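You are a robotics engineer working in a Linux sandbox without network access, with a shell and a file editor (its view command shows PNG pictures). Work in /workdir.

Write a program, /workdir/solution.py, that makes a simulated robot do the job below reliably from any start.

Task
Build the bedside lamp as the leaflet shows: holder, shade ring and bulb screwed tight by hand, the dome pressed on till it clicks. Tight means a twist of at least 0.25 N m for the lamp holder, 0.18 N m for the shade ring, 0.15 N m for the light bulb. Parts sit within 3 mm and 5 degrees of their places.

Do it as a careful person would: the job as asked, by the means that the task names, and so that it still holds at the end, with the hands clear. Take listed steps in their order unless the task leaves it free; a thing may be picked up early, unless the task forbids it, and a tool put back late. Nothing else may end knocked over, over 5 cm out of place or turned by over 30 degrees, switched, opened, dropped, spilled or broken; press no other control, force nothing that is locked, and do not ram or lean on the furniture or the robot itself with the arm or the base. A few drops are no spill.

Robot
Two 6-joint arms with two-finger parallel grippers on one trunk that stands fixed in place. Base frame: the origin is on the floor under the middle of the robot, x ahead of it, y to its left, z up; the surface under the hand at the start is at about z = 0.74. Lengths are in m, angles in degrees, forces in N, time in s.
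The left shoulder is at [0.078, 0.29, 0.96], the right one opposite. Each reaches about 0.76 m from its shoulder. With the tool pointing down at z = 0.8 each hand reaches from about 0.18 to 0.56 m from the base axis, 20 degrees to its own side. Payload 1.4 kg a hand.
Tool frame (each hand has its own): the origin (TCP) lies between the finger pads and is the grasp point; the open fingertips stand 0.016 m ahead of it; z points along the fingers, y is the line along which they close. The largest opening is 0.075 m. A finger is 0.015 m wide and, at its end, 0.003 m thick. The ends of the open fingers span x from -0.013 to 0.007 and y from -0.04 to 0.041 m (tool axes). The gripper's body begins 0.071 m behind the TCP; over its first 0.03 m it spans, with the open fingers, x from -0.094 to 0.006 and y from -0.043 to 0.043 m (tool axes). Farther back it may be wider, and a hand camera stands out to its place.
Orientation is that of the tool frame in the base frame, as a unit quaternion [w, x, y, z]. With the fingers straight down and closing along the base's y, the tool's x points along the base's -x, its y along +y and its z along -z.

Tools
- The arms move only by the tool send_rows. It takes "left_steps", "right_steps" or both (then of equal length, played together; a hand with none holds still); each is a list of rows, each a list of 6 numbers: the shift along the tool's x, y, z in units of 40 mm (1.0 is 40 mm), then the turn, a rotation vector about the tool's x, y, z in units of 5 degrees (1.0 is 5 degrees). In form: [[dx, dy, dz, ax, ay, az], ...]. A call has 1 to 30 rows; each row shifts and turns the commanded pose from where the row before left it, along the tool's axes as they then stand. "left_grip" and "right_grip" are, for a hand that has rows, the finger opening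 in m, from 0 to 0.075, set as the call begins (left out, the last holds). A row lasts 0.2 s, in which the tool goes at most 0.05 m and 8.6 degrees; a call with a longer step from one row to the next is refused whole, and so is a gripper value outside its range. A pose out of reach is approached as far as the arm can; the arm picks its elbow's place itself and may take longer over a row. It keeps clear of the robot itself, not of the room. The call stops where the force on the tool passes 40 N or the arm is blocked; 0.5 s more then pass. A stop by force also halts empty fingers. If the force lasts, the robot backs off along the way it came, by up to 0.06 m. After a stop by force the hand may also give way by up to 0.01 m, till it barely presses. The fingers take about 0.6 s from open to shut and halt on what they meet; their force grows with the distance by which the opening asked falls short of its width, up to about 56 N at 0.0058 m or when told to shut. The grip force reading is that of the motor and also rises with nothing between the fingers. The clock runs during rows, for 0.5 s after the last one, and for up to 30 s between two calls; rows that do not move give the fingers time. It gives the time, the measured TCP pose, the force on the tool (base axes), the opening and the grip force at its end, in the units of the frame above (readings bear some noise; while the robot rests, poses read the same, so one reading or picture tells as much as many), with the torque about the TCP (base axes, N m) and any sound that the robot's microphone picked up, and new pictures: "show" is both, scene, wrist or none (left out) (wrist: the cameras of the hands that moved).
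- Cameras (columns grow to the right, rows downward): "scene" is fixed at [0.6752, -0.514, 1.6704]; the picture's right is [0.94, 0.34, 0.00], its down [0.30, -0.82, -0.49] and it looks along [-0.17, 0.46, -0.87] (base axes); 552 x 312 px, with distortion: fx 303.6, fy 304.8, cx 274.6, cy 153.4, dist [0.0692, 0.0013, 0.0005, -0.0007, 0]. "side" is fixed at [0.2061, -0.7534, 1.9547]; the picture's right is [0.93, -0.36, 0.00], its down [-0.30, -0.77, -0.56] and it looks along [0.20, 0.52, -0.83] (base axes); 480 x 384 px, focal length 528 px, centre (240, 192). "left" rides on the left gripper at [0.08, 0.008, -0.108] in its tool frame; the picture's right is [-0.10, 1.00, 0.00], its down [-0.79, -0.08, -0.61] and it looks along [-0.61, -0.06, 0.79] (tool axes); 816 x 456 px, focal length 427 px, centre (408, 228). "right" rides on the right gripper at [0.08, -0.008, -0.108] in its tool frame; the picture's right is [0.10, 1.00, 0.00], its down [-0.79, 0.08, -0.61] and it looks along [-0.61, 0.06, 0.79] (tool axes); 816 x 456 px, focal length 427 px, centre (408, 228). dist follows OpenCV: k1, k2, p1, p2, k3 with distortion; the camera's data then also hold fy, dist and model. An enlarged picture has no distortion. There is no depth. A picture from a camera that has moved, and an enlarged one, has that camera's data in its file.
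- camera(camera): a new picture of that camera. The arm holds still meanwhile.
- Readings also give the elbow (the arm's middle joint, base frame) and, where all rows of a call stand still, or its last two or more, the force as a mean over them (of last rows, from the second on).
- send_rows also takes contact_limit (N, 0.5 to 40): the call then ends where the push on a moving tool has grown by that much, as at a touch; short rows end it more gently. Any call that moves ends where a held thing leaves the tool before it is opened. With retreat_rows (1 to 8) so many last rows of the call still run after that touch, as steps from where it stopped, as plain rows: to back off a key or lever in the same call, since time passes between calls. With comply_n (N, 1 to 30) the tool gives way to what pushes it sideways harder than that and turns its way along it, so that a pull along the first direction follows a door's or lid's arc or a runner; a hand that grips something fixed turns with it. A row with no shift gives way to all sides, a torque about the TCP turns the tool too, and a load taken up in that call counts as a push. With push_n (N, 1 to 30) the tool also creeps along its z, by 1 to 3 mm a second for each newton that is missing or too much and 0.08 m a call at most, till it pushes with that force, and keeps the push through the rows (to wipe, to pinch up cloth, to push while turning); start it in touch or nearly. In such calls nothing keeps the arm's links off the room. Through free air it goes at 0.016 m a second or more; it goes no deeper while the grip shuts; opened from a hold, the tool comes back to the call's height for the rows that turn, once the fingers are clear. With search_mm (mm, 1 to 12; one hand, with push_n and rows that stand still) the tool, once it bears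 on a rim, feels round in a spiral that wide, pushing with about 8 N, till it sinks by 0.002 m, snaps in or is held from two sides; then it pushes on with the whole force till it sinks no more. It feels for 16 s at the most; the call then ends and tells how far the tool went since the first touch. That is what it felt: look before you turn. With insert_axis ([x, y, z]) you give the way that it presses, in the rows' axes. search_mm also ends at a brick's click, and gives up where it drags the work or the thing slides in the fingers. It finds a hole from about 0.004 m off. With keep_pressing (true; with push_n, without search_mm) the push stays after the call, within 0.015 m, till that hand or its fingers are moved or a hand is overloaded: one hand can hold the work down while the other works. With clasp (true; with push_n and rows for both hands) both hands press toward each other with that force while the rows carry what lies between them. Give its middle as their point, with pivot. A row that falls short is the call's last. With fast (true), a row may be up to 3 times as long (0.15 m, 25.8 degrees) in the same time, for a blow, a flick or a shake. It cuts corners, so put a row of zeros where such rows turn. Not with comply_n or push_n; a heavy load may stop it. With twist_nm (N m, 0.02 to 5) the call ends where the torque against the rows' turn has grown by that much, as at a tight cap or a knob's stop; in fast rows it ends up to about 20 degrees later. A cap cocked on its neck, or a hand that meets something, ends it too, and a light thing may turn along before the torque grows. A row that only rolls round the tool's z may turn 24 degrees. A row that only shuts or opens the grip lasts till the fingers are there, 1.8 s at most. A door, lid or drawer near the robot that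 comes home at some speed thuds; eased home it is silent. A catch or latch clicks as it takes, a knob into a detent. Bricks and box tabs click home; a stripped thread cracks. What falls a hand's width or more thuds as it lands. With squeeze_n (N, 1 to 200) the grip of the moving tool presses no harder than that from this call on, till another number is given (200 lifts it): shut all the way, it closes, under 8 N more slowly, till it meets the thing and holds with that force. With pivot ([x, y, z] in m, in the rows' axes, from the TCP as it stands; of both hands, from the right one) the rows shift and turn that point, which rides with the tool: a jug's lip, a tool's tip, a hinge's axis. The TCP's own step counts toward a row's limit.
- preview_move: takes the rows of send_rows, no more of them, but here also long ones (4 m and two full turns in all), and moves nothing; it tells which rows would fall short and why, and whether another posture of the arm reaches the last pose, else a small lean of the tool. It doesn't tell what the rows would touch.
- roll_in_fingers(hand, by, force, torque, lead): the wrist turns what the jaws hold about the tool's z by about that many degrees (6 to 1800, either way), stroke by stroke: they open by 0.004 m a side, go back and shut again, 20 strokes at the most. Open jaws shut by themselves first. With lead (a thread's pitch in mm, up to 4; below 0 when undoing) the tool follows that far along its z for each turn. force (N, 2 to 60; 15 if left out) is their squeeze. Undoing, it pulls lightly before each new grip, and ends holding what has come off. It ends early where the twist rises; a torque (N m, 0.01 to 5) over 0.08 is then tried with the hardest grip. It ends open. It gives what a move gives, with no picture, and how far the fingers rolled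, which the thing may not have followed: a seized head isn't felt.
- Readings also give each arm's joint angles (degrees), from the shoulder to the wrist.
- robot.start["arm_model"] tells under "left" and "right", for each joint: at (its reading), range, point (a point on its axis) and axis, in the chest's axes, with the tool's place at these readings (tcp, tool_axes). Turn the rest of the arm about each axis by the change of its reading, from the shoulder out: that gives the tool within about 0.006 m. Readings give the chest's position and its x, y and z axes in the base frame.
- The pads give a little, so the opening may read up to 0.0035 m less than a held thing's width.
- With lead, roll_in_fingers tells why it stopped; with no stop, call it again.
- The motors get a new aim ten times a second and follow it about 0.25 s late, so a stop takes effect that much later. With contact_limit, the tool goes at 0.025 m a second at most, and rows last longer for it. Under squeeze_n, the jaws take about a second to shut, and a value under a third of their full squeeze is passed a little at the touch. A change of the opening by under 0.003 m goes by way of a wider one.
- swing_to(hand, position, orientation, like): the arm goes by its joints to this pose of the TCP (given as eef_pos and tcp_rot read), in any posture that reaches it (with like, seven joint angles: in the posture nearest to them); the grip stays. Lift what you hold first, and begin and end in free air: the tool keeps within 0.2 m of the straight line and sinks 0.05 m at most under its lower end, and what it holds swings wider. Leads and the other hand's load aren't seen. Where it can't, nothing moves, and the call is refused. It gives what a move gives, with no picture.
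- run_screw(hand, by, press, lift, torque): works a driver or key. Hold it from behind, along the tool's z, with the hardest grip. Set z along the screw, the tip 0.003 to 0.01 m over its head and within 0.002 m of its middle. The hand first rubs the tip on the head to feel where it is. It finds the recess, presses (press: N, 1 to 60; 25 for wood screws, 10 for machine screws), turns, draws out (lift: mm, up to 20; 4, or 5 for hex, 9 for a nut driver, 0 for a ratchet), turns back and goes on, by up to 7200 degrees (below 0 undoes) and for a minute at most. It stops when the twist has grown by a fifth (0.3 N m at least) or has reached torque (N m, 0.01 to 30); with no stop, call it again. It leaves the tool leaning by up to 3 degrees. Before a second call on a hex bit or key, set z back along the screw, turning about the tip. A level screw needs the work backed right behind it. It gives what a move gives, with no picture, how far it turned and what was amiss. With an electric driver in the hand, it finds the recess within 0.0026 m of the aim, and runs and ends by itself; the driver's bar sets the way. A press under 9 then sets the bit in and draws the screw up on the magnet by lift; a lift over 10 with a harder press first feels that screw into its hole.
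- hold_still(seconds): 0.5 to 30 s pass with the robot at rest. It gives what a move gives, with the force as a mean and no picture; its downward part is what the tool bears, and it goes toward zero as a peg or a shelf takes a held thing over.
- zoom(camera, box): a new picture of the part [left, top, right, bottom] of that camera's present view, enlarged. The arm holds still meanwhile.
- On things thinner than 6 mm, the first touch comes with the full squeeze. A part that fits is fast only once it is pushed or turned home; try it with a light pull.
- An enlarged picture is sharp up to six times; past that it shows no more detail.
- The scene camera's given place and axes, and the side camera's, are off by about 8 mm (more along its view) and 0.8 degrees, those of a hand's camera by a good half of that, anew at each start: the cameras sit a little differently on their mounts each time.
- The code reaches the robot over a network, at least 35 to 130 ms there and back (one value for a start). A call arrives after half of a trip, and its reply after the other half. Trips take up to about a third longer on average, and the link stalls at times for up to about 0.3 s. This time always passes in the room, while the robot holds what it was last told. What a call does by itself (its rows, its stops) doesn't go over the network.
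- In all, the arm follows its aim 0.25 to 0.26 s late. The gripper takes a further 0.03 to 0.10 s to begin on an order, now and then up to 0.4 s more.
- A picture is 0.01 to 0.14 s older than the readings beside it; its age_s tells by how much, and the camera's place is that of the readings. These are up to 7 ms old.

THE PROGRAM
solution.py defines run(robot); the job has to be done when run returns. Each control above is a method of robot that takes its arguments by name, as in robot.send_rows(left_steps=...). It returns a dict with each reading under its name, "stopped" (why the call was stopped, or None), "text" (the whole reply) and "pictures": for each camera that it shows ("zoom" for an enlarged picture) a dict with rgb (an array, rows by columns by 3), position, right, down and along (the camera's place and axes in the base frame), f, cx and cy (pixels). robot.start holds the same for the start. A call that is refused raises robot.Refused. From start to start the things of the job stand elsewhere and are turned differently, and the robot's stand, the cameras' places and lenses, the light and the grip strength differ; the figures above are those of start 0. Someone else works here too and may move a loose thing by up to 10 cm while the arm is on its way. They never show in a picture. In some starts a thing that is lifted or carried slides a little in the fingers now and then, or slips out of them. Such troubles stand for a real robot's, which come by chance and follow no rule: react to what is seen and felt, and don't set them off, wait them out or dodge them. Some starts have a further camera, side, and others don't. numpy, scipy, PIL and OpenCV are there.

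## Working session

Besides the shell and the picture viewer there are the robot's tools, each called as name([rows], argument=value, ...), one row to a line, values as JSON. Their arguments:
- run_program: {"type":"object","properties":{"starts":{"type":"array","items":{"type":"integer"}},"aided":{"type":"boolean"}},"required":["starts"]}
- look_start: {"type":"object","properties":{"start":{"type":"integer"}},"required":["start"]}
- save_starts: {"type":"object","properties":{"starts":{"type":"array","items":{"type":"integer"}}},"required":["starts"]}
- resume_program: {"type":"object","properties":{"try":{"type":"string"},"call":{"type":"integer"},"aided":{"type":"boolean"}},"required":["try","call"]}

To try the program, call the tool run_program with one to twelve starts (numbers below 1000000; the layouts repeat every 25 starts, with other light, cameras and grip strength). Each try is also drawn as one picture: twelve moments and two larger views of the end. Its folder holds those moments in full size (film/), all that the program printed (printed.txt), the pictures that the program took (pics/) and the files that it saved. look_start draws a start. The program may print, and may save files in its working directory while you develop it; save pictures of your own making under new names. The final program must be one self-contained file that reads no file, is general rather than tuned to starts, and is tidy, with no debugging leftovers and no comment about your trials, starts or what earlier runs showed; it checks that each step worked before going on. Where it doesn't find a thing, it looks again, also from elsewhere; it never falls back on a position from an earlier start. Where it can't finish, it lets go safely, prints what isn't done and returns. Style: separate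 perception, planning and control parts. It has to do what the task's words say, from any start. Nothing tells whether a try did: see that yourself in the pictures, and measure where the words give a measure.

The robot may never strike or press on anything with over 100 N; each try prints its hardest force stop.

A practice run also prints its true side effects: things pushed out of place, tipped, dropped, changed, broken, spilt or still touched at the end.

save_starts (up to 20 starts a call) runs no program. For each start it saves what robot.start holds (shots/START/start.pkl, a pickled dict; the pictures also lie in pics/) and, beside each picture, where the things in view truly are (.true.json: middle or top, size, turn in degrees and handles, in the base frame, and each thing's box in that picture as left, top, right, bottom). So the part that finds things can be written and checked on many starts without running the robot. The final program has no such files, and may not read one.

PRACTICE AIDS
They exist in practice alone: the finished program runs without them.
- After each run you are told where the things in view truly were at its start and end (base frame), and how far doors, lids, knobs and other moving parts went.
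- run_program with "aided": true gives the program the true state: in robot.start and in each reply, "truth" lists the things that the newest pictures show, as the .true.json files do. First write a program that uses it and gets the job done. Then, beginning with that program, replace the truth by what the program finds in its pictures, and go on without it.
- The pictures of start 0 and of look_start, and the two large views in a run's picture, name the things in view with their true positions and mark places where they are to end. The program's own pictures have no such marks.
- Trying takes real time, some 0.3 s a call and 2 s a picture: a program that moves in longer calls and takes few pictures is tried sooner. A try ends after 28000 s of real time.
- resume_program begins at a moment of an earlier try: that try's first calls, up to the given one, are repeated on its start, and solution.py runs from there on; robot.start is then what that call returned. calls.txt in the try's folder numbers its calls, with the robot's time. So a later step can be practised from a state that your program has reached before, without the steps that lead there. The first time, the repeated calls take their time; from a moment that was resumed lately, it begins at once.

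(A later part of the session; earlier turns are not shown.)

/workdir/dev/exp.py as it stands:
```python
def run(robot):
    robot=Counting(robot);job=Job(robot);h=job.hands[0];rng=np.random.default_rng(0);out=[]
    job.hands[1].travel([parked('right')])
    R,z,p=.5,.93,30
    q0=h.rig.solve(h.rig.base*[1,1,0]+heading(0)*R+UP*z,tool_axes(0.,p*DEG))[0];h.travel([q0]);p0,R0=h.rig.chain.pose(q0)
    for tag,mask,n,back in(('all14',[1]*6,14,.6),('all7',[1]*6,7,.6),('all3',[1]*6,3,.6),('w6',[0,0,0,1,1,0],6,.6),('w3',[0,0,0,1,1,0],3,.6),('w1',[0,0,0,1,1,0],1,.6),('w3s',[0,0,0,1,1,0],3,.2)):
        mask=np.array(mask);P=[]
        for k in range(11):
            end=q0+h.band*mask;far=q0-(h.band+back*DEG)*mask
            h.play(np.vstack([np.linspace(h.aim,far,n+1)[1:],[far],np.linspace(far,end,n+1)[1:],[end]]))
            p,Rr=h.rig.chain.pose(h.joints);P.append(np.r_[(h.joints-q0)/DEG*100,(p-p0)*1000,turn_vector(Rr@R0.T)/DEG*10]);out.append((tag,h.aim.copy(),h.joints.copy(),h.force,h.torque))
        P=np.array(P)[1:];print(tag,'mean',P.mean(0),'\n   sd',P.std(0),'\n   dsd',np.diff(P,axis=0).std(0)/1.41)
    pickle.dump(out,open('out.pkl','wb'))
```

```bash
cd /workdir; ls; wc -l src/* dev/*; cat build.sh; cat src/a_head.py
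```

```text
build.sh
dev
pics
runs
shots
solution.py
src
start0
view
    341 src/a_head.py
    380 src/b_see.py
    226 src/c_plan.py
    188 src/d_move.py
    295 src/e_job.py
      0 dev/__pycache__
     16 dev/an1.py
     17 dev/an2.py
     29 dev/an3.py
     20 dev/an4.py
     21 dev/an5.py
     36 dev/an6.py
     38 dev/an7.py
     12 dev/an8.py
    108 dev/base.py
     13 dev/exp.py
      7 dev/exp_stack.py
     10 dev/f2.py
     76 dev/f3.py
     64 dev/fing.py
     69 dev/fitprof.py
     52 dev/harness.py
     42 dev/kin.py
     23 dev/lay.py
     18 dev/lay2.py
     36 dev/lib0.py
      5 dev/load.py
     15 dev/mont.py
   3865 dev/mounts.pkl
   2276 dev/mounts12.pkl
   1586 dev/mounts6.pkl
     17 dev/plot.py
    217 dev/sight12.pkl
    175 dev/sight6.pkl
      0 dev/src_old1
      5 dev/t1.py
     16 dev/t2.py
      7 dev/truth.py
    147 dev/vis.py
  10468 total
#!/bin/bash
cd /workdir
if [ "$1" = final ]; then cat src/*.py | grep -v "#dev$" > solution.py; else cat src/*.py dev/harness.py ${@:-dev/exp.py} > solution.py; fi
python -c "exec(open('/workdir/solution.py').read())"
"""Builds the bedside lamp with two arms.

The file has four parts: geometry, perception, planning and control, followed by the job itself.
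Lengths are in metres and angles in radians unless a name or a comment says otherwise.
"""
import cv2
import numpy as np
from scipy.spatial import ConvexHull
from scipy.spatial.transform import Rotation

MM = 0.001
DEG = np.pi / 180
TABLE = 0.74
UP = np.array([0.0, 0.0, 1.0])
SIDES = ("left", "right")


class Trouble(Exception):
    """A step did not work out."""


# ======================================================================================
# Geometry
# ======================================================================================

def turn(vector):
    """Rotation matrix (or matrices) of a rotation vector."""
    vector = np.asarray(vector, float)
    return Rotation.from_rotvec(vector.reshape(-1, 3)).as_matrix().reshape(vector.shape[:-1] + (3, 3))


def turn_vector(matrix):
    """Rotation vector(s) of a rotation matrix."""
    return Rotation.from_matrix(matrix.reshape(-1, 3, 3)).as_rotvec().reshape(matrix.shape[:-2] + (3,))


def unit(vector):
    return vector / np.maximum(np.linalg.norm(vector, axis=-1, keepdims=True), 1e-12)


def length(vector):
    return np.linalg.norm(vector, axis=-1)


def apply(matrix, vector):
    return (matrix @ np.asarray(vector)[..., None])[..., 0]


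def inverse(matrix):
    return np.swapaxes(matrix, -1, -2)


def turn_onto(source, target):
    """The shortest rotation that takes one direction onto another."""
    axis = np.cross(source, target)
    return turn(unit(axis) * np.arctan2(length(axis), source @ target))


def angle_between(first, second):
    return np.arccos(np.clip(unit(first) @ unit(second), -1, 1))


def heading(angle):
    return np.array([np.cos(angle), np.sin(angle), 0.0])


def bearing(vector):
    return np.arctan2(vector[..., 1], vector[..., 0])


def grid(xs, ys, zs):
    return np.stack(np.meshgrid(xs, ys, zs), -1).reshape(-1, 3)


def tool_axes(yaw, pitch=0.0):
    """Tool pointing down, then pitched away from its camera's side, then yawed."""
    return turn(np.multiply.outer(yaw, UP)) @ turn(np.multiply.outer(pitch, [0, -1, 0])) @ np.diag([-1.0, 1, -1])


class Chain:
    """Kinematics of one arm. Every method takes one posture or an array of them."""

    JOINTS = [0, 1, 3, 4, 5, 6]

    def __init__(self, model, chest_position, chest_axes):
        chest = np.array(chest_axes, float)
        self.points = np.array(model["point"])[self.JOINTS] @ chest + chest_position
        self.axes = unit(np.array(model["axis"])[self.JOINTS] @ chest)
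        self.rest = np.array(model["at"])[self.JOINTS] * DEG
        self.limits = np.array(model["range"])[self.JOINTS].T * DEG
        self.tcp = np.array(model["tcp"]) @ chest + chest_position
        self.tool = turn(turn_vector((np.array(model["tool_axes"]) @ chest).T))
        self.cross = np.cross(np.eye(3), self.axes[:, None])

    def frames(self, joints):
        """The tool's position and axes, and each joint's point and axis."""
        angle = (joints - self.rest)[..., None, None]
        own = np.eye(3) + np.sin(angle) * self.cross + (1 - np.cos(angle)) * (self.cross @ self.cross)
        shape = joints.shape[:-1]
        rotation, point = np.broadcast_to(np.eye(3), shape + (3, 3)), np.broadcast_to(self.points[0], shape + (3,))
        points, axes = [], []
        for k, link in enumerate(np.diff(np.vstack([self.points, self.tcp]), axis=0)):
            points.append(point)
            axes.append(rotation @ self.axes[k])
            rotation = rotation @ own[..., k, :, :]
            point = point + rotation @ link
        return point, rotation @ self.tool, np.stack(points, -2), np.stack(axes, -2)

    def pose(self, joints):
        return self.frames(joints)[:2]

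    def mismatch(self, joints, position, rotation):
        """The step from the tool's pose to the given one, and the arm's Jacobian."""
        tcp, tool, points, axes = self.frames(joints)
        step = np.concatenate([position - tcp, turn_vector(rotation @ inverse(tool))], -1)
        return step, inverse(np.concatenate([np.cross(axes, tcp[..., None, :] - points), axes], -1))

    def solve(self, position, rotation, seed=None):
        """Joint angles for a pose, elbow up, and whether they reach it."""
        if seed is None:
            seed = np.broadcast_to(np.array([0, 30, 80, 45, 90, 0]) * DEG, np.shape(position)[:-1] + (6,)).copy()
            seed[..., 0] = bearing(position - self.points[0])
            off = bearing(np.cross(rotation[..., 1], UP)) - seed[..., 0]
            seed[..., 5] = -((off + np.pi) % (2 * np.pi) - np.pi)
        joints = np.broadcast_to(seed, np.shape(position)[:-1] + (6,))
        for _ in range(30):
            step, jacobian = self.mismatch(joints, position, rotation)
            if np.abs(step).max() < 2e-5:
                break
            change = np.linalg.solve(inverse(jacobian) @ jacobian + 1e-5 * np.eye(6), inverse(jacobian) @ step[..., None])[..., 0]
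            change *= np.minimum(1, 0.4 / np.maximum(np.abs(change).max(-1, keepdims=True), 1e-12))
            joints = np.clip(joints + change, self.limits[0] - 8 * DEG, self.limits[1] + 8 * DEG)
        return joints, np.abs(step).max(-1) < 2e-4

    def measured(self, reply, side):
        """Joint angles of a reply, sharpened with its finer reading of the tool's position."""
        joints = np.array(reply[side + "_joint angles"])[self.JOINTS] * DEG
        w, x, y, z = reply[side + "_tcp_rot"]
        step, jacobian = self.mismatch(joints, np.array(reply[side + "_eef_pos"]), Rotation.from_quat([x, y, z, w]).as_matrix())
        weighted = jacobian.T / np.repeat([0.1 * MM, 0.05 * DEG], 3) ** 2
        return joints + np.linalg.solve(weighted @ jacobian + np.eye(6) / (0.03 * DEG) ** 2, weighted @ step)


def arc(r, z, wide, high, first, last):
    angles = np.linspace(first, last, 14) * DEG
    return list(zip(r + wide * np.cos(angles), z + high * np.sin(angles)))


class Shape:
    """A solid of revolution, given by its section as (radius, height) corners in millimetres."""

    GRAIN = 0.25 * MM

    def __init__(self, corners, colour):
        section = np.array(corners, float) * MM
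        self.colour = colour
        self.radius, self.height = section.max(0)
        sides = np.roll(section, -1, 0) - section
        normals = unit(sides[:, ::-1] * [1, -1])
        before = np.roll(normals, 1, 0)
        sharp = (normals * before).sum(1) < np.cos(25 * DEG)
        first = np.where(sharp[:, None], normals, unit(normals + before))
        last = np.where(np.roll(sharp, -1)[:, None], normals, np.roll(first, -1, 0))
        skin = []
        for k in np.flatnonzero(section[:, 0] + np.roll(section[:, 0], -1) > 0):
            t = np.linspace(0, 1, int(40 * length(sides[k]) / max(self.radius, self.height)) + 2)[:, None]
            skin.append(np.hstack([section[k] + t * sides[k], first[k] + t * (last[k] - first[k])]))
        self.skin = np.vstack(skin)
        self.creases = section[sharp & (section[:, 0] > 0)]
        filled = np.zeros((int(self.height / self.GRAIN) + 9, int(self.radius / self.GRAIN) + 9), np.uint8)
        cv2.fillPoly(filled, [np.round((section / self.GRAIN + [0, 4]) * 16).astype(np.int32)], 1, shift=4)
        self.solid = cv2.erode(filled, np.ones((3, 3), np.uint8)) > 0
        self.cloud = self._spread(self.skin[:, :2], 6 * MM)

    @staticmethod
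    def _spread(section, spacing):
        """Points over the surface, about a spacing apart."""
        kept = [section[0]]
        for point in section:
            if length(point - kept[-1]) > 0.8 * spacing:
                kept.append(point)
        rings = []
        for r, z in kept:
            angles = np.linspace(0, 2 * np.pi, int(np.clip(2 * np.pi * r / spacing, 6, 28)), endpoint=False) + z * 300
            rings.append(np.stack([r * np.cos(angles), r * np.sin(angles), np.full_like(angles, z)], 1))
        return np.vstack(rings)

    def hides(self, points, eye):
        """Which points the solid hides from the eye (all in the solid's own frame)."""
        rays = unit(eye - points)
        middle = UP * self.height / 2 - points
        nearest = (middle * rays).sum(1)
        half = np.sqrt(np.maximum(self.radius ** 2 + self.height ** 2 / 4 - (middle ** 2).sum(1) + nearest ** 2, 0))
        near = (half > 0) & (nearest + half > 0)
        start = np.maximum(nearest - half, 0.4 * MM)[near, None]
        steps = start + np.maximum((nearest + half)[near, None] - start, 0) * np.linspace(0, 1, 70) ** 1.5
        along = points[near, None] + steps[..., None] * rays[near, None]
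        row = np.clip(along[..., 2] / self.GRAIN + 4.5, 0, self.solid.shape[0] - 1).astype(int)
        column = np.clip(np.hypot(along[..., 0], along[..., 1]) / self.GRAIN + 0.5, 0, self.solid.shape[1] - 1).astype(int)
        hidden = np.zeros(len(points), bool)
        hidden[near] = self.solid[row, column].any(1)
        return hidden

    def edges(self, eye, count=72):
        """Visible points of the contour and the creases, with their normals across the sight line."""
        facing = bearing(eye)
        angles = facing + (np.arange(count) + 0.5) * 2 * np.pi / count
        r, z, nr, nz = self.skin.T
        level, sweep = nr * r + nz * (z - eye[2]), nr * np.hypot(eye[0], eye[1])
        grazing = level[:, None] - sweep[:, None] * np.cos(angles - facing)
        i, j = np.nonzero(grazing[:-1] * grazing[1:] < 0)
        share = (grazing[i, j] / (grazing[i, j] - grazing[i + 1, j]))[:, None]
        flank = np.abs(level) < np.abs(sweep)
        aside = np.arccos(level[flank] / sweep[flank])
        skin = np.vstack([self.skin[i] * (1 - share) + self.skin[i + 1] * share, self.skin[flank], self.skin[flank]])
        around = np.concatenate([angles[j], facing + aside, facing - aside])
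        outward = np.stack([np.cos(around), np.sin(around), 0 * around], 1)
        points, normals = [outward * skin[:, :1] + UP * skin[:, 1:2]], [outward * skin[:, 2:3] + UP * skin[:, 3:]]
        outward = np.stack([np.cos(angles), np.sin(angles), 0 * angles], 1)
        for r, z in self.creases:
            points.append(outward * r + UP * z)
            normals.append(np.cross(np.cross(UP, outward), points[-1] - eye))
        points, normals = np.vstack(points), np.vstack(normals)
        seen = ~self.hides(points, eye)
        return points[seen], normals[seen]

    def distance(self, points):
        """Distance from the cylinder that encloses the solid."""
        return np.maximum(length(points[..., :2]) - self.radius, np.abs(points[..., 2] - self.height / 2) - self.height / 2)

    def face(self, eye):
        """Points of the surface that the eye sees."""
        return self.cloud[~self.hides(self.cloud, eye)]


SHAPES = {
    "foot": Shape([(0, 0), (57.5, 0), (57.5, 15), (56, 16.5), (4.8, 16.5), (4.8, 139.5), (3, 141.5), (0, 141.5)], "grey"),
    "cover": Shape([(60, 0), (62.3, 0), (62.3, 16.2), (59.3, 19.2), (16, 20.3), (13, 23.4), (13, 34.2), (5.4, 34.2),
                    (5.4, 14.5), (60, 14.5)], "dark"),
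    "collar": Shape([(5.4, 0), (13, 0), (15, 2), (15, 9), (13, 11), (5.4, 11)], "brass"),
    "sleeve": Shape([(5.4, 0), (12, 0), (12, 40), (5.4, 40)], "walnut"),
    "bead": Shape([(5.4, 0)] + arc(9.4, 12, 10.6, 12, -90, 90) + [(5.4, 24)], "green"),
    "spacer": Shape([(5.4, 0), (22, 0), (22, 9), (21, 10), (5.4, 10)], "dark"),
    "holder": Shape([(0, 0), (23, 0), (23, 14), (18.7, 14), (18.7, 41.5), (17, 44), (14.7, 44), (14.7, 17), (0, 17)], "dark"),
    "shade": Shape([(19.4, 0), (54, 0), (70, 39.5), (67.5, 39.5), (52, 2), (19.4, 2)], "linen"),
    "ring": Shape([(19, 0), (24.7, 0), (24.7, 16), (19, 16)], "white"),
    "bulb": Shape([(0, 0), (5.8, 0), (13, 6.4), (13, 20.5), (13.6, 21.5), (15.5, 32.2)] + arc(0, 53.7, 22.5, 22.5, -27, 90), "white"),
    "dome": Shape([(0, 0), (66, 0), (66, 5)] + arc(0, 5, 70.3, 54.6, 0, 81) + [(11, 61.8), (7.1, 61.8), (7.1, 75.5), (0, 75.5)], "white"),
    "stand": Shape([(0, 0), (27, 0), (27, 23), (13.7, 23), (13.7, 5), (0, 5)], "beech"),
}


class Thing:
    """A shape at a place: the middle of its underside, and its axis."""

    def __init__(self, name, position, axis=UP, shape=None):
        self.name, self.shape = name, shape or SHAPES[name]
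        self.position, self.axis = np.array(position, float), np.array(axis, float)

    @property
    def axes(self):
        return turn_onto(UP, self.axis)

    @property
    def middle(self):
        return self.at(self.shape.height / 2)

    @property
    def cloud(self):
        return self.shape.cloud @ self.axes.T + self.position

    def at(self, height):
        return self.position + self.axis * height

    def moved(self, position, axis=None):
        return Thing(self.name, position, self.axis if axis is None else axis, self.shape)

    def carried(self, position, rotation):
        """This thing, given in a tool's frame, as it lies in the room."""
        return self.moved(position + rotation @ self.position, rotation @ self.axis)

    def within(self, position, rotation):
        """This thing as it lies in a tool's frame."""
        return self.moved((self.position - position) @ rotation, self.axis @ rotation)

    def hides(self, points, eye):
        axes = self.axes
        return self.shape.hides((points - self.position) @ axes, (eye - self.position) @ axes)


class Block:
    """A convex piece of the gripper, in the tool's frame."""

    def __init__(self, corners):
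        self.corners = np.array(corners, float) * MM
        planes = ConvexHull(self.corners).equations
        self.planes = planes[np.unique(planes.round(5), axis=0, return_index=True)[1]]

    @staticmethod
    def box(xs, ys, zs):
        return Block([(x, y, z) for x in xs for y in ys for z in zs])

    def distance(self, points):
        return (points @ self.planes[:, :3].T + self.planes[:, 3]).max(-1)

    def hides(self, points, eye, grow):
        start = self.planes[:, :3] @ eye + self.planes[:, 3] - grow
        rate = (points - eye) @ self.planes[:, :3].T
        crossing = -start / np.where(np.abs(rate) < 1e-12, 1e-12, rate)
        return np.maximum(np.where(rate < 0, crossing, 0).max(1), 0) < np.minimum(np.where(rate >= 0, crossing, 1).min(1), 1)


# A finger's y is counted outward from its pad.
FINGER = [Block([(6, 0, 16), (-5.5, 0, 16), (6, 2.8, 16), (-5.5, 2.8, 16), (6, 0, -11), (6, 7.5, -11), (-28, 0, -11), (-28, 5, -11)]),
          Block([(6, 0, -11), (6, 7.5, -11), (-28, 0, -11), (-28, 5, -11), (7, 0, -71), (7, 28, -71), (7, 26, -56), (-90, 0, -71), (-90, 10, -71)])]
PALM = Block.box((-94, 7), (-46, 46), (-105, -71))
RACKS = Block.box((-94, 9), (-70, 70), (-105, -58))
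WRIST = Block.box((-84, -4), (-40, 40), (-180, -105))
CAMERA = Block.box((0, 100), (-24, 24), (-132, -92))
FINGER_OUTLINE = np.array([(6.18, 25.88, -55.72), (5.92, 7.53, -11.09), (5.79, 2.69, 16.49), (5.71, 0, 15.49), (4.41, 0, 16.12),
                           (-5.16, 0, 16.02), (-17.02, 0, 3.01), (-25.95, 0, -10.23), (-41.46, 0, -33.17)]) * MM
OPEN = 75 * MM


def from_pad(points, opening):
    """Tool-frame points as the nearer finger has them."""
    return np.stack([points[..., 0], np.abs(points[..., 1]) - opening / 2, points[..., 2]], -1)


class Gripper:
    """A hand at a pose, as something that stands in a camera's way."""

    def __init__(self, pose, opening, grow, blocks=(RACKS, WRIST, CAMERA)):
        self.pose, self.opening, self.grow, self.blocks = pose, opening, grow, blocks

    def hides(self, points, eye):
        tcp, tool = self.pose
        points, eye, pad = (points - tcp) @ tool, (eye - tcp) @ tool, np.array([0, self.opening / 2, 0])
        return np.any([block.hides(points, eye, self.grow) for block in self.blocks] +
                      [block.hides(points * flip - pad, eye * flip - pad, self.grow)
                       for block in FINGER for flip in ([1, 1, 1], [1, -1, 1])], 0)wc: dev/__pycache__: Is a directory
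wc: dev/src_old1: Is a directory
```

```bash
cd /workdir; cat src/b_see.py
```

```text
# ======================================================================================
# Perception
# ======================================================================================

class Rig:
    """An arm and its hand camera, with the errors that have been learnt about them.

    A posture is a pair of rows: the joint readings, and how far each joint's play is taken up (-1 to 1).
    The errors are joint offsets, joint play, a shift of the base, and a shift and a turn of the camera's mount.
    """

    OFFSETS, PLAY, BASE, MOUNT = slice(0, 6), slice(6, 12), slice(12, 15), slice(15, 21)

    def __init__(self, start, side):
        self.side = side
        self.chain = Chain(start["arm_model"][side], start["chest position"], start["chest axes"])
        tcp, tool = self.chain.pose(self.chain.measured(start, side))
        picture = start["pictures"][side]
        self.eye = (picture["position"] - tcp) @ tool
        self.eye_axes = tool.T @ picture_axes(picture)
        self.expected = np.zeros(21)
        self.expected[self.PLAY] = np.array([-0.2, -0.07, -0.04, -0.04, -0.08, -0.09]) * DEG
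        self.spread = np.concatenate([np.array([0.4, 0.5, 0.5, 4, 4, 4]) * DEG, [0.04 * DEG] * 6,
                                      [15 * MM] * 3, [4 * MM] * 3, [0.4 * DEG] * 3])
        self.errors = self.expected.copy()

    @property
    def base(self):
        return self.chain.points[0] + self.errors[self.BASE]

    def tool(self, posture, errors=None):
        errors = self.errors if errors is None else errors
        position, rotation = self.chain.pose(posture[..., 0, :] + errors[self.OFFSETS] + posture[..., 1, :] * errors[self.PLAY])
        return position + errors[self.BASE], rotation

    def camera(self, posture, errors=None):
        errors = self.errors if errors is None else errors
        position, rotation = self.tool(posture, errors)
        rotation = rotation @ turn(errors[self.MOUNT][3:])
        return position + rotation @ (self.eye + errors[self.MOUNT][:3]), rotation @ self.eye_axes

    def frames(self, joints):
        """Like Chain.frames, for joint readings, in the room."""
        tcp, tool, points, axes = self.chain.frames(joints + self.errors[self.OFFSETS])
        return tcp + self.errors[self.BASE], tool, points + self.errors[self.BASE], axes

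    def solve(self, position, rotation, seed=None):
        """Joint readings that put the tool at a pose, and their least distance from a joint limit (below 0: out of reach)."""
        offsets = self.errors[self.OFFSETS]
        joints, reached = self.chain.solve(position - self.errors[self.BASE], rotation, None if seed is None else seed + offsets)
        joints = joints - offsets
        room = np.minimum(joints - self.chain.limits[0], self.chain.limits[1] - joints).min(-1)
        return joints, np.where(reached, room, -1.0)


def picture_axes(picture):
    return turn(turn_vector(np.stack([picture["right"], picture["down"], picture["along"]], 1)))


def sample(image, pixels):
    pixels = pixels.astype(np.float32)
    return cv2.remap(image, pixels[..., 0], pixels[..., 1], cv2.INTER_LINEAR, borderMode=cv2.BORDER_REPLICATE)


class View:
    """A picture with its camera. A hand camera's view also knows the arm's posture and the fingers' opening."""

    def __init__(self, picture, rig=None, posture=None, opening=None):
        self.rgb, self.focal = picture["rgb"], picture["f"]
        self.centre = np.array([picture["cx"], picture["cy"]]) - 0.5
        if "dist" in picture:
            lens = np.array([[self.focal, 0, self.centre[0]], [0, picture["fy"], self.centre[1]], [0, 0, 1]])
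            ideal = np.array([[self.focal, 0, self.centre[0]], [0, self.focal, self.centre[1]], [0, 0, 1]])
            self.rgb = cv2.undistort(self.rgb, lens, np.array(picture["dist"]), None, ideal)
        self.image = cv2.GaussianBlur(self.rgb.astype(np.float32), (0, 0), 0.7) + 12
        self.size = np.array(self.rgb.shape[1::-1])
        self.position, self.axes = np.array(picture["position"], float), picture_axes(picture)
        self.rig, self.posture, self.opening, self.blinds = rig, posture, opening, []
        self.refresh()

    def refresh(self):
        """Takes over the rig's latest calibration."""
        if self.rig:
            self.position, self.axes = self.rig.camera(self.posture)
            self.tool = self.rig.tool(self.posture)
            self.blinds = [Gripper(self.tool, self.opening, 0.8 * MM, [RACKS])]

    def local(self, points):
        return (points - self.position) @ self.axes

    def project(self, points):
        local = self.local(points)
        return local[..., :2] / np.maximum(local[..., 2:], 1e-3) * self.focal + self.centre

    def shows(self, points, others=()):
        """Which points lie in the picture and behind neither the fingers nor the other things."""
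        pixels = self.project(points)
        seen = (pixels > 2).all(1) & (pixels < self.size - 3).all(1) & (self.local(points)[:, 2] > 0.02)
        for other in [*self.blinds, *others]:
            if seen.any():
                seen[seen] = ~other.hides(points[seen], self.position)
        return seen

    def across(self, normals):
        return unit((normals @ self.axes)[:, :2])

    def outline(self, thing, others=(), spacing=3.0):
        """Points on the edges that a thing would show, and the edges' normals in the picture."""
        axes = thing.axes
        points, normals = thing.shape.edges((self.position - thing.position) @ axes)
        points, normals = points @ axes.T + thing.position, normals @ axes.T
        kept = np.unique((self.project(points) // spacing) @ [1, 5000], return_index=True)[1]
        kept = kept[self.shows(points[kept], others)]
        return points[kept], self.across(normals[kept])

    def leverage(self, points, normals):
        """How far each edge moves in the picture, along its normal, for a shift of its point."""
        local = self.local(points)
        slope = -(normals * local[:, :2]).sum(1, keepdims=True) / local[:, 2:]
        return np.hstack([normals, slope]) * self.focal / local[:, 2:] @ self.axes.T

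    def contrast(self, points, normals, reach):
        """Slope of the picture, and its brightness, at each whole pixel from -reach to reach along the normals."""
        line = self.project(points)[:, None] + np.arange(-reach - 1, reach + 2)[:, None] * normals[:, None]
        total = sum(sample(self.image, line + aside * normals[:, None, ::-1] * [-1, 1]) for aside in (-1, 0, 1))
        return length(total[:, 2:] - total[:, :-2]) / 2, total[:, 1:-1].mean(2)

    def seek(self, points, normals, reach):
        """Offset in pixels of the likeliest edge near each point, and how much to trust it (0 to 1)."""
        reach = int(np.ceil(reach)) + 1
        slope, brightness = self.contrast(points, normals, reach)
        strength, offsets = (slope / brightness)[:, 1:-1], np.arange(1 - reach, reach)
        crest = (slope[:, 1:-1] >= slope[:, :-2]) & (slope[:, 1:-1] >= slope[:, 2:])
        merit = crest * np.minimum(strength, 0.08 + 0.1 * strength) * np.exp(-2 * (offsets / reach) ** 2)
        best, fine, _ = peaks(slope, merit)
        return offsets[best] + fine, np.clip(strength[np.arange(len(best)), best] / 0.04, 0, 1) ** 2 * (merit.max(1) > 0)


def peaks(slope, merit):
    """For each row: the inner column of the highest merit, the slope's crest relative to it, and the slope there."""
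    best = merit.argmax(1)
    before, peak, after = (slope[np.arange(len(best)), best + k] for k in range(3))
    return best, np.clip(0.5 * (before - after) / np.minimum(before - 2 * peak + after, -1e-6), -0.5, 0.5), peak


def robust_step(jacobian, offsets, trust, scale, prior, pull):
    """Least-squares step that discounts outliers; prior is a precision, pull the step that it wants."""
    step = np.zeros(len(prior))
    for _ in range(6):
        weight = trust / (1 + ((offsets - jacobian @ step) / scale) ** 2) ** 2
        information = jacobian.T @ (jacobian * weight[:, None])
        step = np.linalg.solve(information + prior, jacobian.T @ (weight * offsets) + prior @ pull)
    return step, information


class Fit:
    """Things that move as one, fitted to the edges in a view.

    spread tells how far they may be from where they are thought to be (x, y, z), and tilt how far they may lean.
    point is where the first thing's axis is found at the pivot's height, and covariance how sure that is.
    support is the share of the outline that was found, out of count points.
    """

    def __init__(self, view, things, spread, others=(), tilt=1e-5, pivot=None):
        self.view, self.things, self.others = view, list(things), list(others)
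        self.pivot = things[0].shape.height / 2 if pivot is None else pivot
        self.support, self.count = 0.0, 0
        spread = np.concatenate([np.broadcast_to(spread, 3), [tilt] * 3])
        prior, self.covariance = np.diag(spread ** -2), np.diag(spread[:3] ** 2)
        start, upright = self.point, self.thing.axis
        if not self.trace():
            return
        self.shift(np.concatenate([self.search(spread[:3]), np.zeros(3)]))
        sway = np.clip(2 * tilt * things[0].shape.radius * view.focal / length(start - view.position), 4, 14)
        for reach, afresh in ((sway, True), (0.7 * sway, False), (0.5 * sway, False), (2, True), (2, False)):
            if afresh and not self.trace():
                return
            lever = view.leverage(self.points, self.normals)
            jacobian = np.hstack([lever, np.cross(self.points - self.point, lever)])
            offsets, trust = view.seek(self.points, self.normals, reach)
            pull = np.concatenate([start - self.point, np.cross(self.thing.axis, upright)])
            step, information = robust_step(jacobian, offsets, trust, max(0.3 * reach, 0.7), prior, pull)
            self.shift(step)
        self.count, self.covariance = len(offsets), np.linalg.inv(information + prior)[:3, :3]
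        self.support = np.mean((np.abs(offsets - jacobian @ step) < 1) & (trust > 0.2))

    @property
    def thing(self):
        return self.things[0]

    @property
    def point(self):
        return self.thing.at(self.pivot)

    def trace(self):
        outlines = [self.view.outline(thing, [t for t in self.things if t is not thing] + self.others) for thing in self.things]
        self.points, self.normals = (np.concatenate(column) for column in zip(*outlines))
        return len(self.points) >= 8

    def shift(self, step):
        pivot, rotation = self.point, turn(step[3:])
        self.points = pivot + step[:3] + (self.points - pivot) @ rotation.T
        self.things = [t.moved(pivot + step[:3] + rotation @ (t.position - pivot), rotation @ t.axis) for t in self.things]

    def search(self, spread):
        """The shift, out to three spreads, that lays most of the outline on edges."""
        lever = self.view.leverage(self.points, self.normals) * spread
        ways = np.linalg.svd(lever, full_matrices=False)[2]
        pixels = np.abs(lever @ ways.T).max(0)
        fineness = max(1.5, pixels.max() / 6)
        steps = grid(*[np.arange(-count, count + 1) * fineness / size for size in pixels + 1e-6 for count in [int(3 * size / fineness)]])
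        steps = steps[length(steps) < 3.01]
        reach = int(3 * length(pixels)) + 2
        strength = np.minimum(np.divide(*self.view.contrast(self.points, self.normals, reach)), 0.08)
        strength = cv2.GaussianBlur(strength, (0, 0), 0.6 * fineness, sigmaY=0.01)
        merit = strength[np.arange(len(lever)), np.rint(steps @ ways @ lever.T).astype(int) + reach].mean(1)
        return steps[(merit * (1 - 0.02 * length(steps) ** 2)).argmax()] @ ways * spread


def fit_in_hand(view, load, others, pivot=None):
    """Fits a part in its own hand's view; it may have slid, or swung about the line between the fingers."""
    best = Fit(view, [load], 0.8 * MM, others, 2 * DEG, pivot)
    tcp, tool = view.tool
    for swing in (0, 8, -8, 16, -16, 26, -26):
        if best.support > 0.66:
            break
        rotation = turn(tool[:, 1] * swing * DEG)
        fit = Fit(view, [load.moved(tcp + rotation @ (load.position - tcp), rotation @ load.axis)], 3.5 * MM, others, 4 * DEG, pivot)
        best = fit if fit.support > best.support + 0.04 else best
    return best


class Estimate:
    """A place that is known ever better as sightings of it come in."""

    def __init__(self, point, spread):
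        self.point, self.covariance = point, np.eye(3) * spread ** 2

    def blur(self, spread):
        self.covariance = self.covariance + np.eye(3) * spread ** 2

    def sight(self, origin, first, second):
        """Takes in that the place lies from the origin as the second fit's point lies from the first's."""
        ray = unit(first.point - first.view.position)
        noise = first.covariance + second.covariance + np.eye(3) * (0.1 * MM) ** 2 + np.outer(ray, ray) * (2 * MM) ** 2
        gain = self.covariance @ np.linalg.inv(self.covariance + noise)
        self.point = self.point + gain @ (origin + second.point - first.point - self.point)
        self.covariance = self.covariance - gain @ self.covariance

    @property
    def doubt(self):
        """The level direction in which the place is least sure, as long as the spread there."""
        variances, ways = np.linalg.eigh(self.covariance[:2, :2])
        return np.append(ways[:, 1], 0) * np.sqrt(variances[1])


def find_fingers(rig, views):
    """Learns how the hand camera sits on its mount from the dark outline of the open fingers. Gives the share found."""
    image = np.median([view.image.mean(2) for view in views], 0).astype(np.float32)
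    counts = (14, 12, 3, 2, 6, 6, 6, 6)
    sides = np.repeat(np.diff(FINGER_OUTLINE, axis=0), counts, 0)
    shares = np.concatenate([(np.arange(count) + 0.5) / count for count in counts])[:, None]
    finger = np.repeat(FINGER_OUTLINE[:-1], counts, 0) + shares * sides + [0, OPEN / 2, 0]
    points, sides = np.vstack([finger, finger * [1, -1, 1]]), np.vstack([sides, sides * [-1, 1, -1]])

    def project(points, mount):
        local = (points @ turn(mount[..., 3:]) - rig.eye - mount[..., None, :3]) @ rig.eye_axes
        return local[..., :2] / local[..., 2:] * views[0].focal + views[0].centre

    def outward(mount):
        return unit(project(points + 0.01 * sides, mount) - project(points, mount))[:, ::-1] * [-1, 1]

    mounts = np.pad(grid(*[np.arange(-16, 17, 1.25) * MM] * 3), ((0, 0), (0, 3)))
    smooth, pixels, normals = cv2.GaussianBlur(np.log(image), (0, 0), 1.5), project(points, mounts), 2.5 * outward(np.zeros(6))
    mount = mounts[np.clip(sample(smooth, pixels + normals) - sample(smooth, pixels - normals), -0.1, 0.25).sum(1).argmax()]
    prior = np.diag(np.repeat([8 * MM, 0.6 * DEG], 3) ** -2)
    for reach in (5, 4, 3, 2, 2):
        pixels, normals, offsets = project(points, mount), outward(mount), np.arange(-reach - 2, reach + 3)
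        profile = sample(image, pixels[:, None] + offsets[:, None] * normals[:, None])
        slope = (profile[:, 2:] - profile[:, :-2]) / 2
        best, fine, height = peaks(slope, slope[:, 1:-1] * np.exp(-0.5 * (offsets[2:-2] / reach) ** 2))
        found, trust = offsets[2:-2][best] + fine, np.clip(height / profile.mean(1) / 0.04, 0, 1) ** 2 * (pixels[:, 1] < 395)
        jacobian = ((project(points, mount + np.eye(6) * 1e-6) - pixels) * normals).sum(2).T / 1e-6
        mount = mount + robust_step(jacobian, found, trust, 0.3 * reach, prior, -mount)[0]
    rig.errors[Rig.MOUNT] = rig.expected[Rig.MOUNT] = mount
    rig.spread[Rig.MOUNT] = np.repeat([0.35 * MM, 0.15 * DEG], 3)
    return np.mean((np.abs(found) < 1) & (trust > 0.2))


def align_view(view, things):
    """Moves a badly placed view until the things' outlines lie on its edges."""
    gx, gy = (cv2.Sobel(np.log(view.image), cv2.CV_32F, *order) / 8 for order in ((1, 0), (0, 1)))
    maps = []
    for angle in np.arange(8) * np.pi / 8:
        c, s = np.cos(angle), np.sin(angle)
        directed = np.minimum(length(gx * c + gy * s), 0.1) - np.minimum(length(gy * c - gx * s), 0.1)
        maps.append(cv2.GaussianBlur(np.maximum(directed, 0), (0, 0), 3))
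    points, normals = (np.concatenate(column) for column in zip(*(view.outline(thing, spacing=9) for thing in things)))
    if len(points) < 20:
        return
    kinds = np.round(bearing(normals) / np.pi * 8).astype(int) % 8
    sway = np.arange(-8, 8.1, 0.5)
    turns = turn(np.stack(np.meshgrid(sway, sway, np.arange(-7.5, 7.6, 1.5)), -1).reshape(-1, 3) * DEG)
    maps, local, merit = np.array(maps), view.local(points), []
    for batch in np.array_split(turns, 12):
        turned = local @ batch
        pixels = (turned[..., :2] / turned[..., 2:] * view.focal + view.centre).round().astype(int)
        inside = (pixels >= 0).all(-1) & (pixels < view.size).all(-1)
        pixels = np.clip(pixels, 0, view.size - 1)
        merit.append((maps[kinds, pixels[..., 1], pixels[..., 0]] * inside).sum(1))
    position, axes = view.position, view.axes
    view.axes = axes @ turns[np.concatenate(merit).argmax()]
    prior = np.diag(1 / np.repeat([0.02, 0.1], 3) ** 2)
    for reach in (14, 10, 7, 5, 3):
        points, normals = (np.concatenate(column) for column in zip(*(view.outline(thing) for thing in things)))
        lever = view.leverage(points, normals)
        pull = np.concatenate([position - view.position, turn_vector(axes @ view.axes.T)])
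        step = robust_step(-np.hstack([lever, np.cross(points - view.position, lever)]), *view.seek(points, normals, reach),
                           0.25 * reach, prior, pull)[0]
        view.position, view.axes = view.position + step[:3], turn(step[3:]) @ view.axes


class Calibration:
    """Finds both rigs' errors and the places of the things on the table together, from all sightings."""

    def __init__(self, rigs):
        self.rigs = rigs
        self.sightings = {rig.side: [] for rig in rigs}
        self.guesses = {}

    def add(self, thing, fit):
        """Notes a fit of a thing that stands still."""
        view = fit.view
        self.guesses.setdefault(thing, thing.position.copy())
        seen = view.local(fit.thing.middle)
        ray, distance = unit(seen), length(seen)
        pixel = distance / view.focal
        depth = distance * (0.006 + 0.3 * pixel / thing.shape.radius)
        floor = np.eye(3) * ((0.3 * MM) ** 2 + (0.0015 * distance) ** 2) + np.outer(ray, ray) * depth ** 2
        covariance = view.axes.T @ fit.covariance @ view.axes + floor
        self.sightings[view.rig.side].append((thing, view.posture, seen, np.linalg.cholesky(np.linalg.inv(covariance)).T))

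    def solve(self, rounds=3):
        things = list(self.guesses)
        size = 21 * len(self.rigs)
        for _ in range(rounds):
            precision = np.concatenate([rig.spread for rig in self.rigs] + [[30 * MM] * 2 * len(things)]) ** -2
            pull = np.concatenate([rig.expected - rig.errors for rig in self.rigs] + [(self.guesses[t] - t.position)[:2] for t in things])
            normal, wanted = np.diag(precision), precision * pull
            for number, rig in enumerate(self.rigs):
                if not self.sightings[rig.side]:
                    continue
                owners, postures, seen, whiten = zip(*self.sightings[rig.side])
                postures, seen, whiten = np.array(postures), np.array(seen), np.array(whiten)
                middles = np.array([thing.middle for thing in owners])

                def misses(errors):
                    position, axes = rig.camera(postures, errors)
                    return apply(whiten, apply(inverse(axes), middles - position) - seen)

                miss = misses(rig.errors)
                jacobian = np.zeros((len(owners), 3, len(precision)))
                for k, nudge in enumerate(np.eye(21) * 1e-6):
                    jacobian[..., 21 * number + k] = (misses(rig.errors + nudge) - miss) / 1e-6
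                by_place = whiten @ inverse(rig.camera(postures)[1])
                for row, thing in enumerate(owners):
                    column = size + 2 * things.index(thing)
                    jacobian[row, :, column:column + 2] = by_place[row, :, :2]
                scale = max(2.5, 1.5 * np.median(length(miss)))
                weight = np.repeat(1 / (1 + (length(miss) / scale) ** 2), 3)
                jacobian = jacobian.reshape(-1, len(precision))
                normal += jacobian.T @ (jacobian * weight[:, None])
                wanted -= jacobian.T @ (weight * miss.ravel())
            step = np.linalg.solve(normal, wanted)
            for number, rig in enumerate(self.rigs):
                rig.errors += step[21 * number:21 * number + 21]
            for thing, shift in zip(things, step[size:].reshape(-1, 2)):
                thing.position[:2] += shift
```

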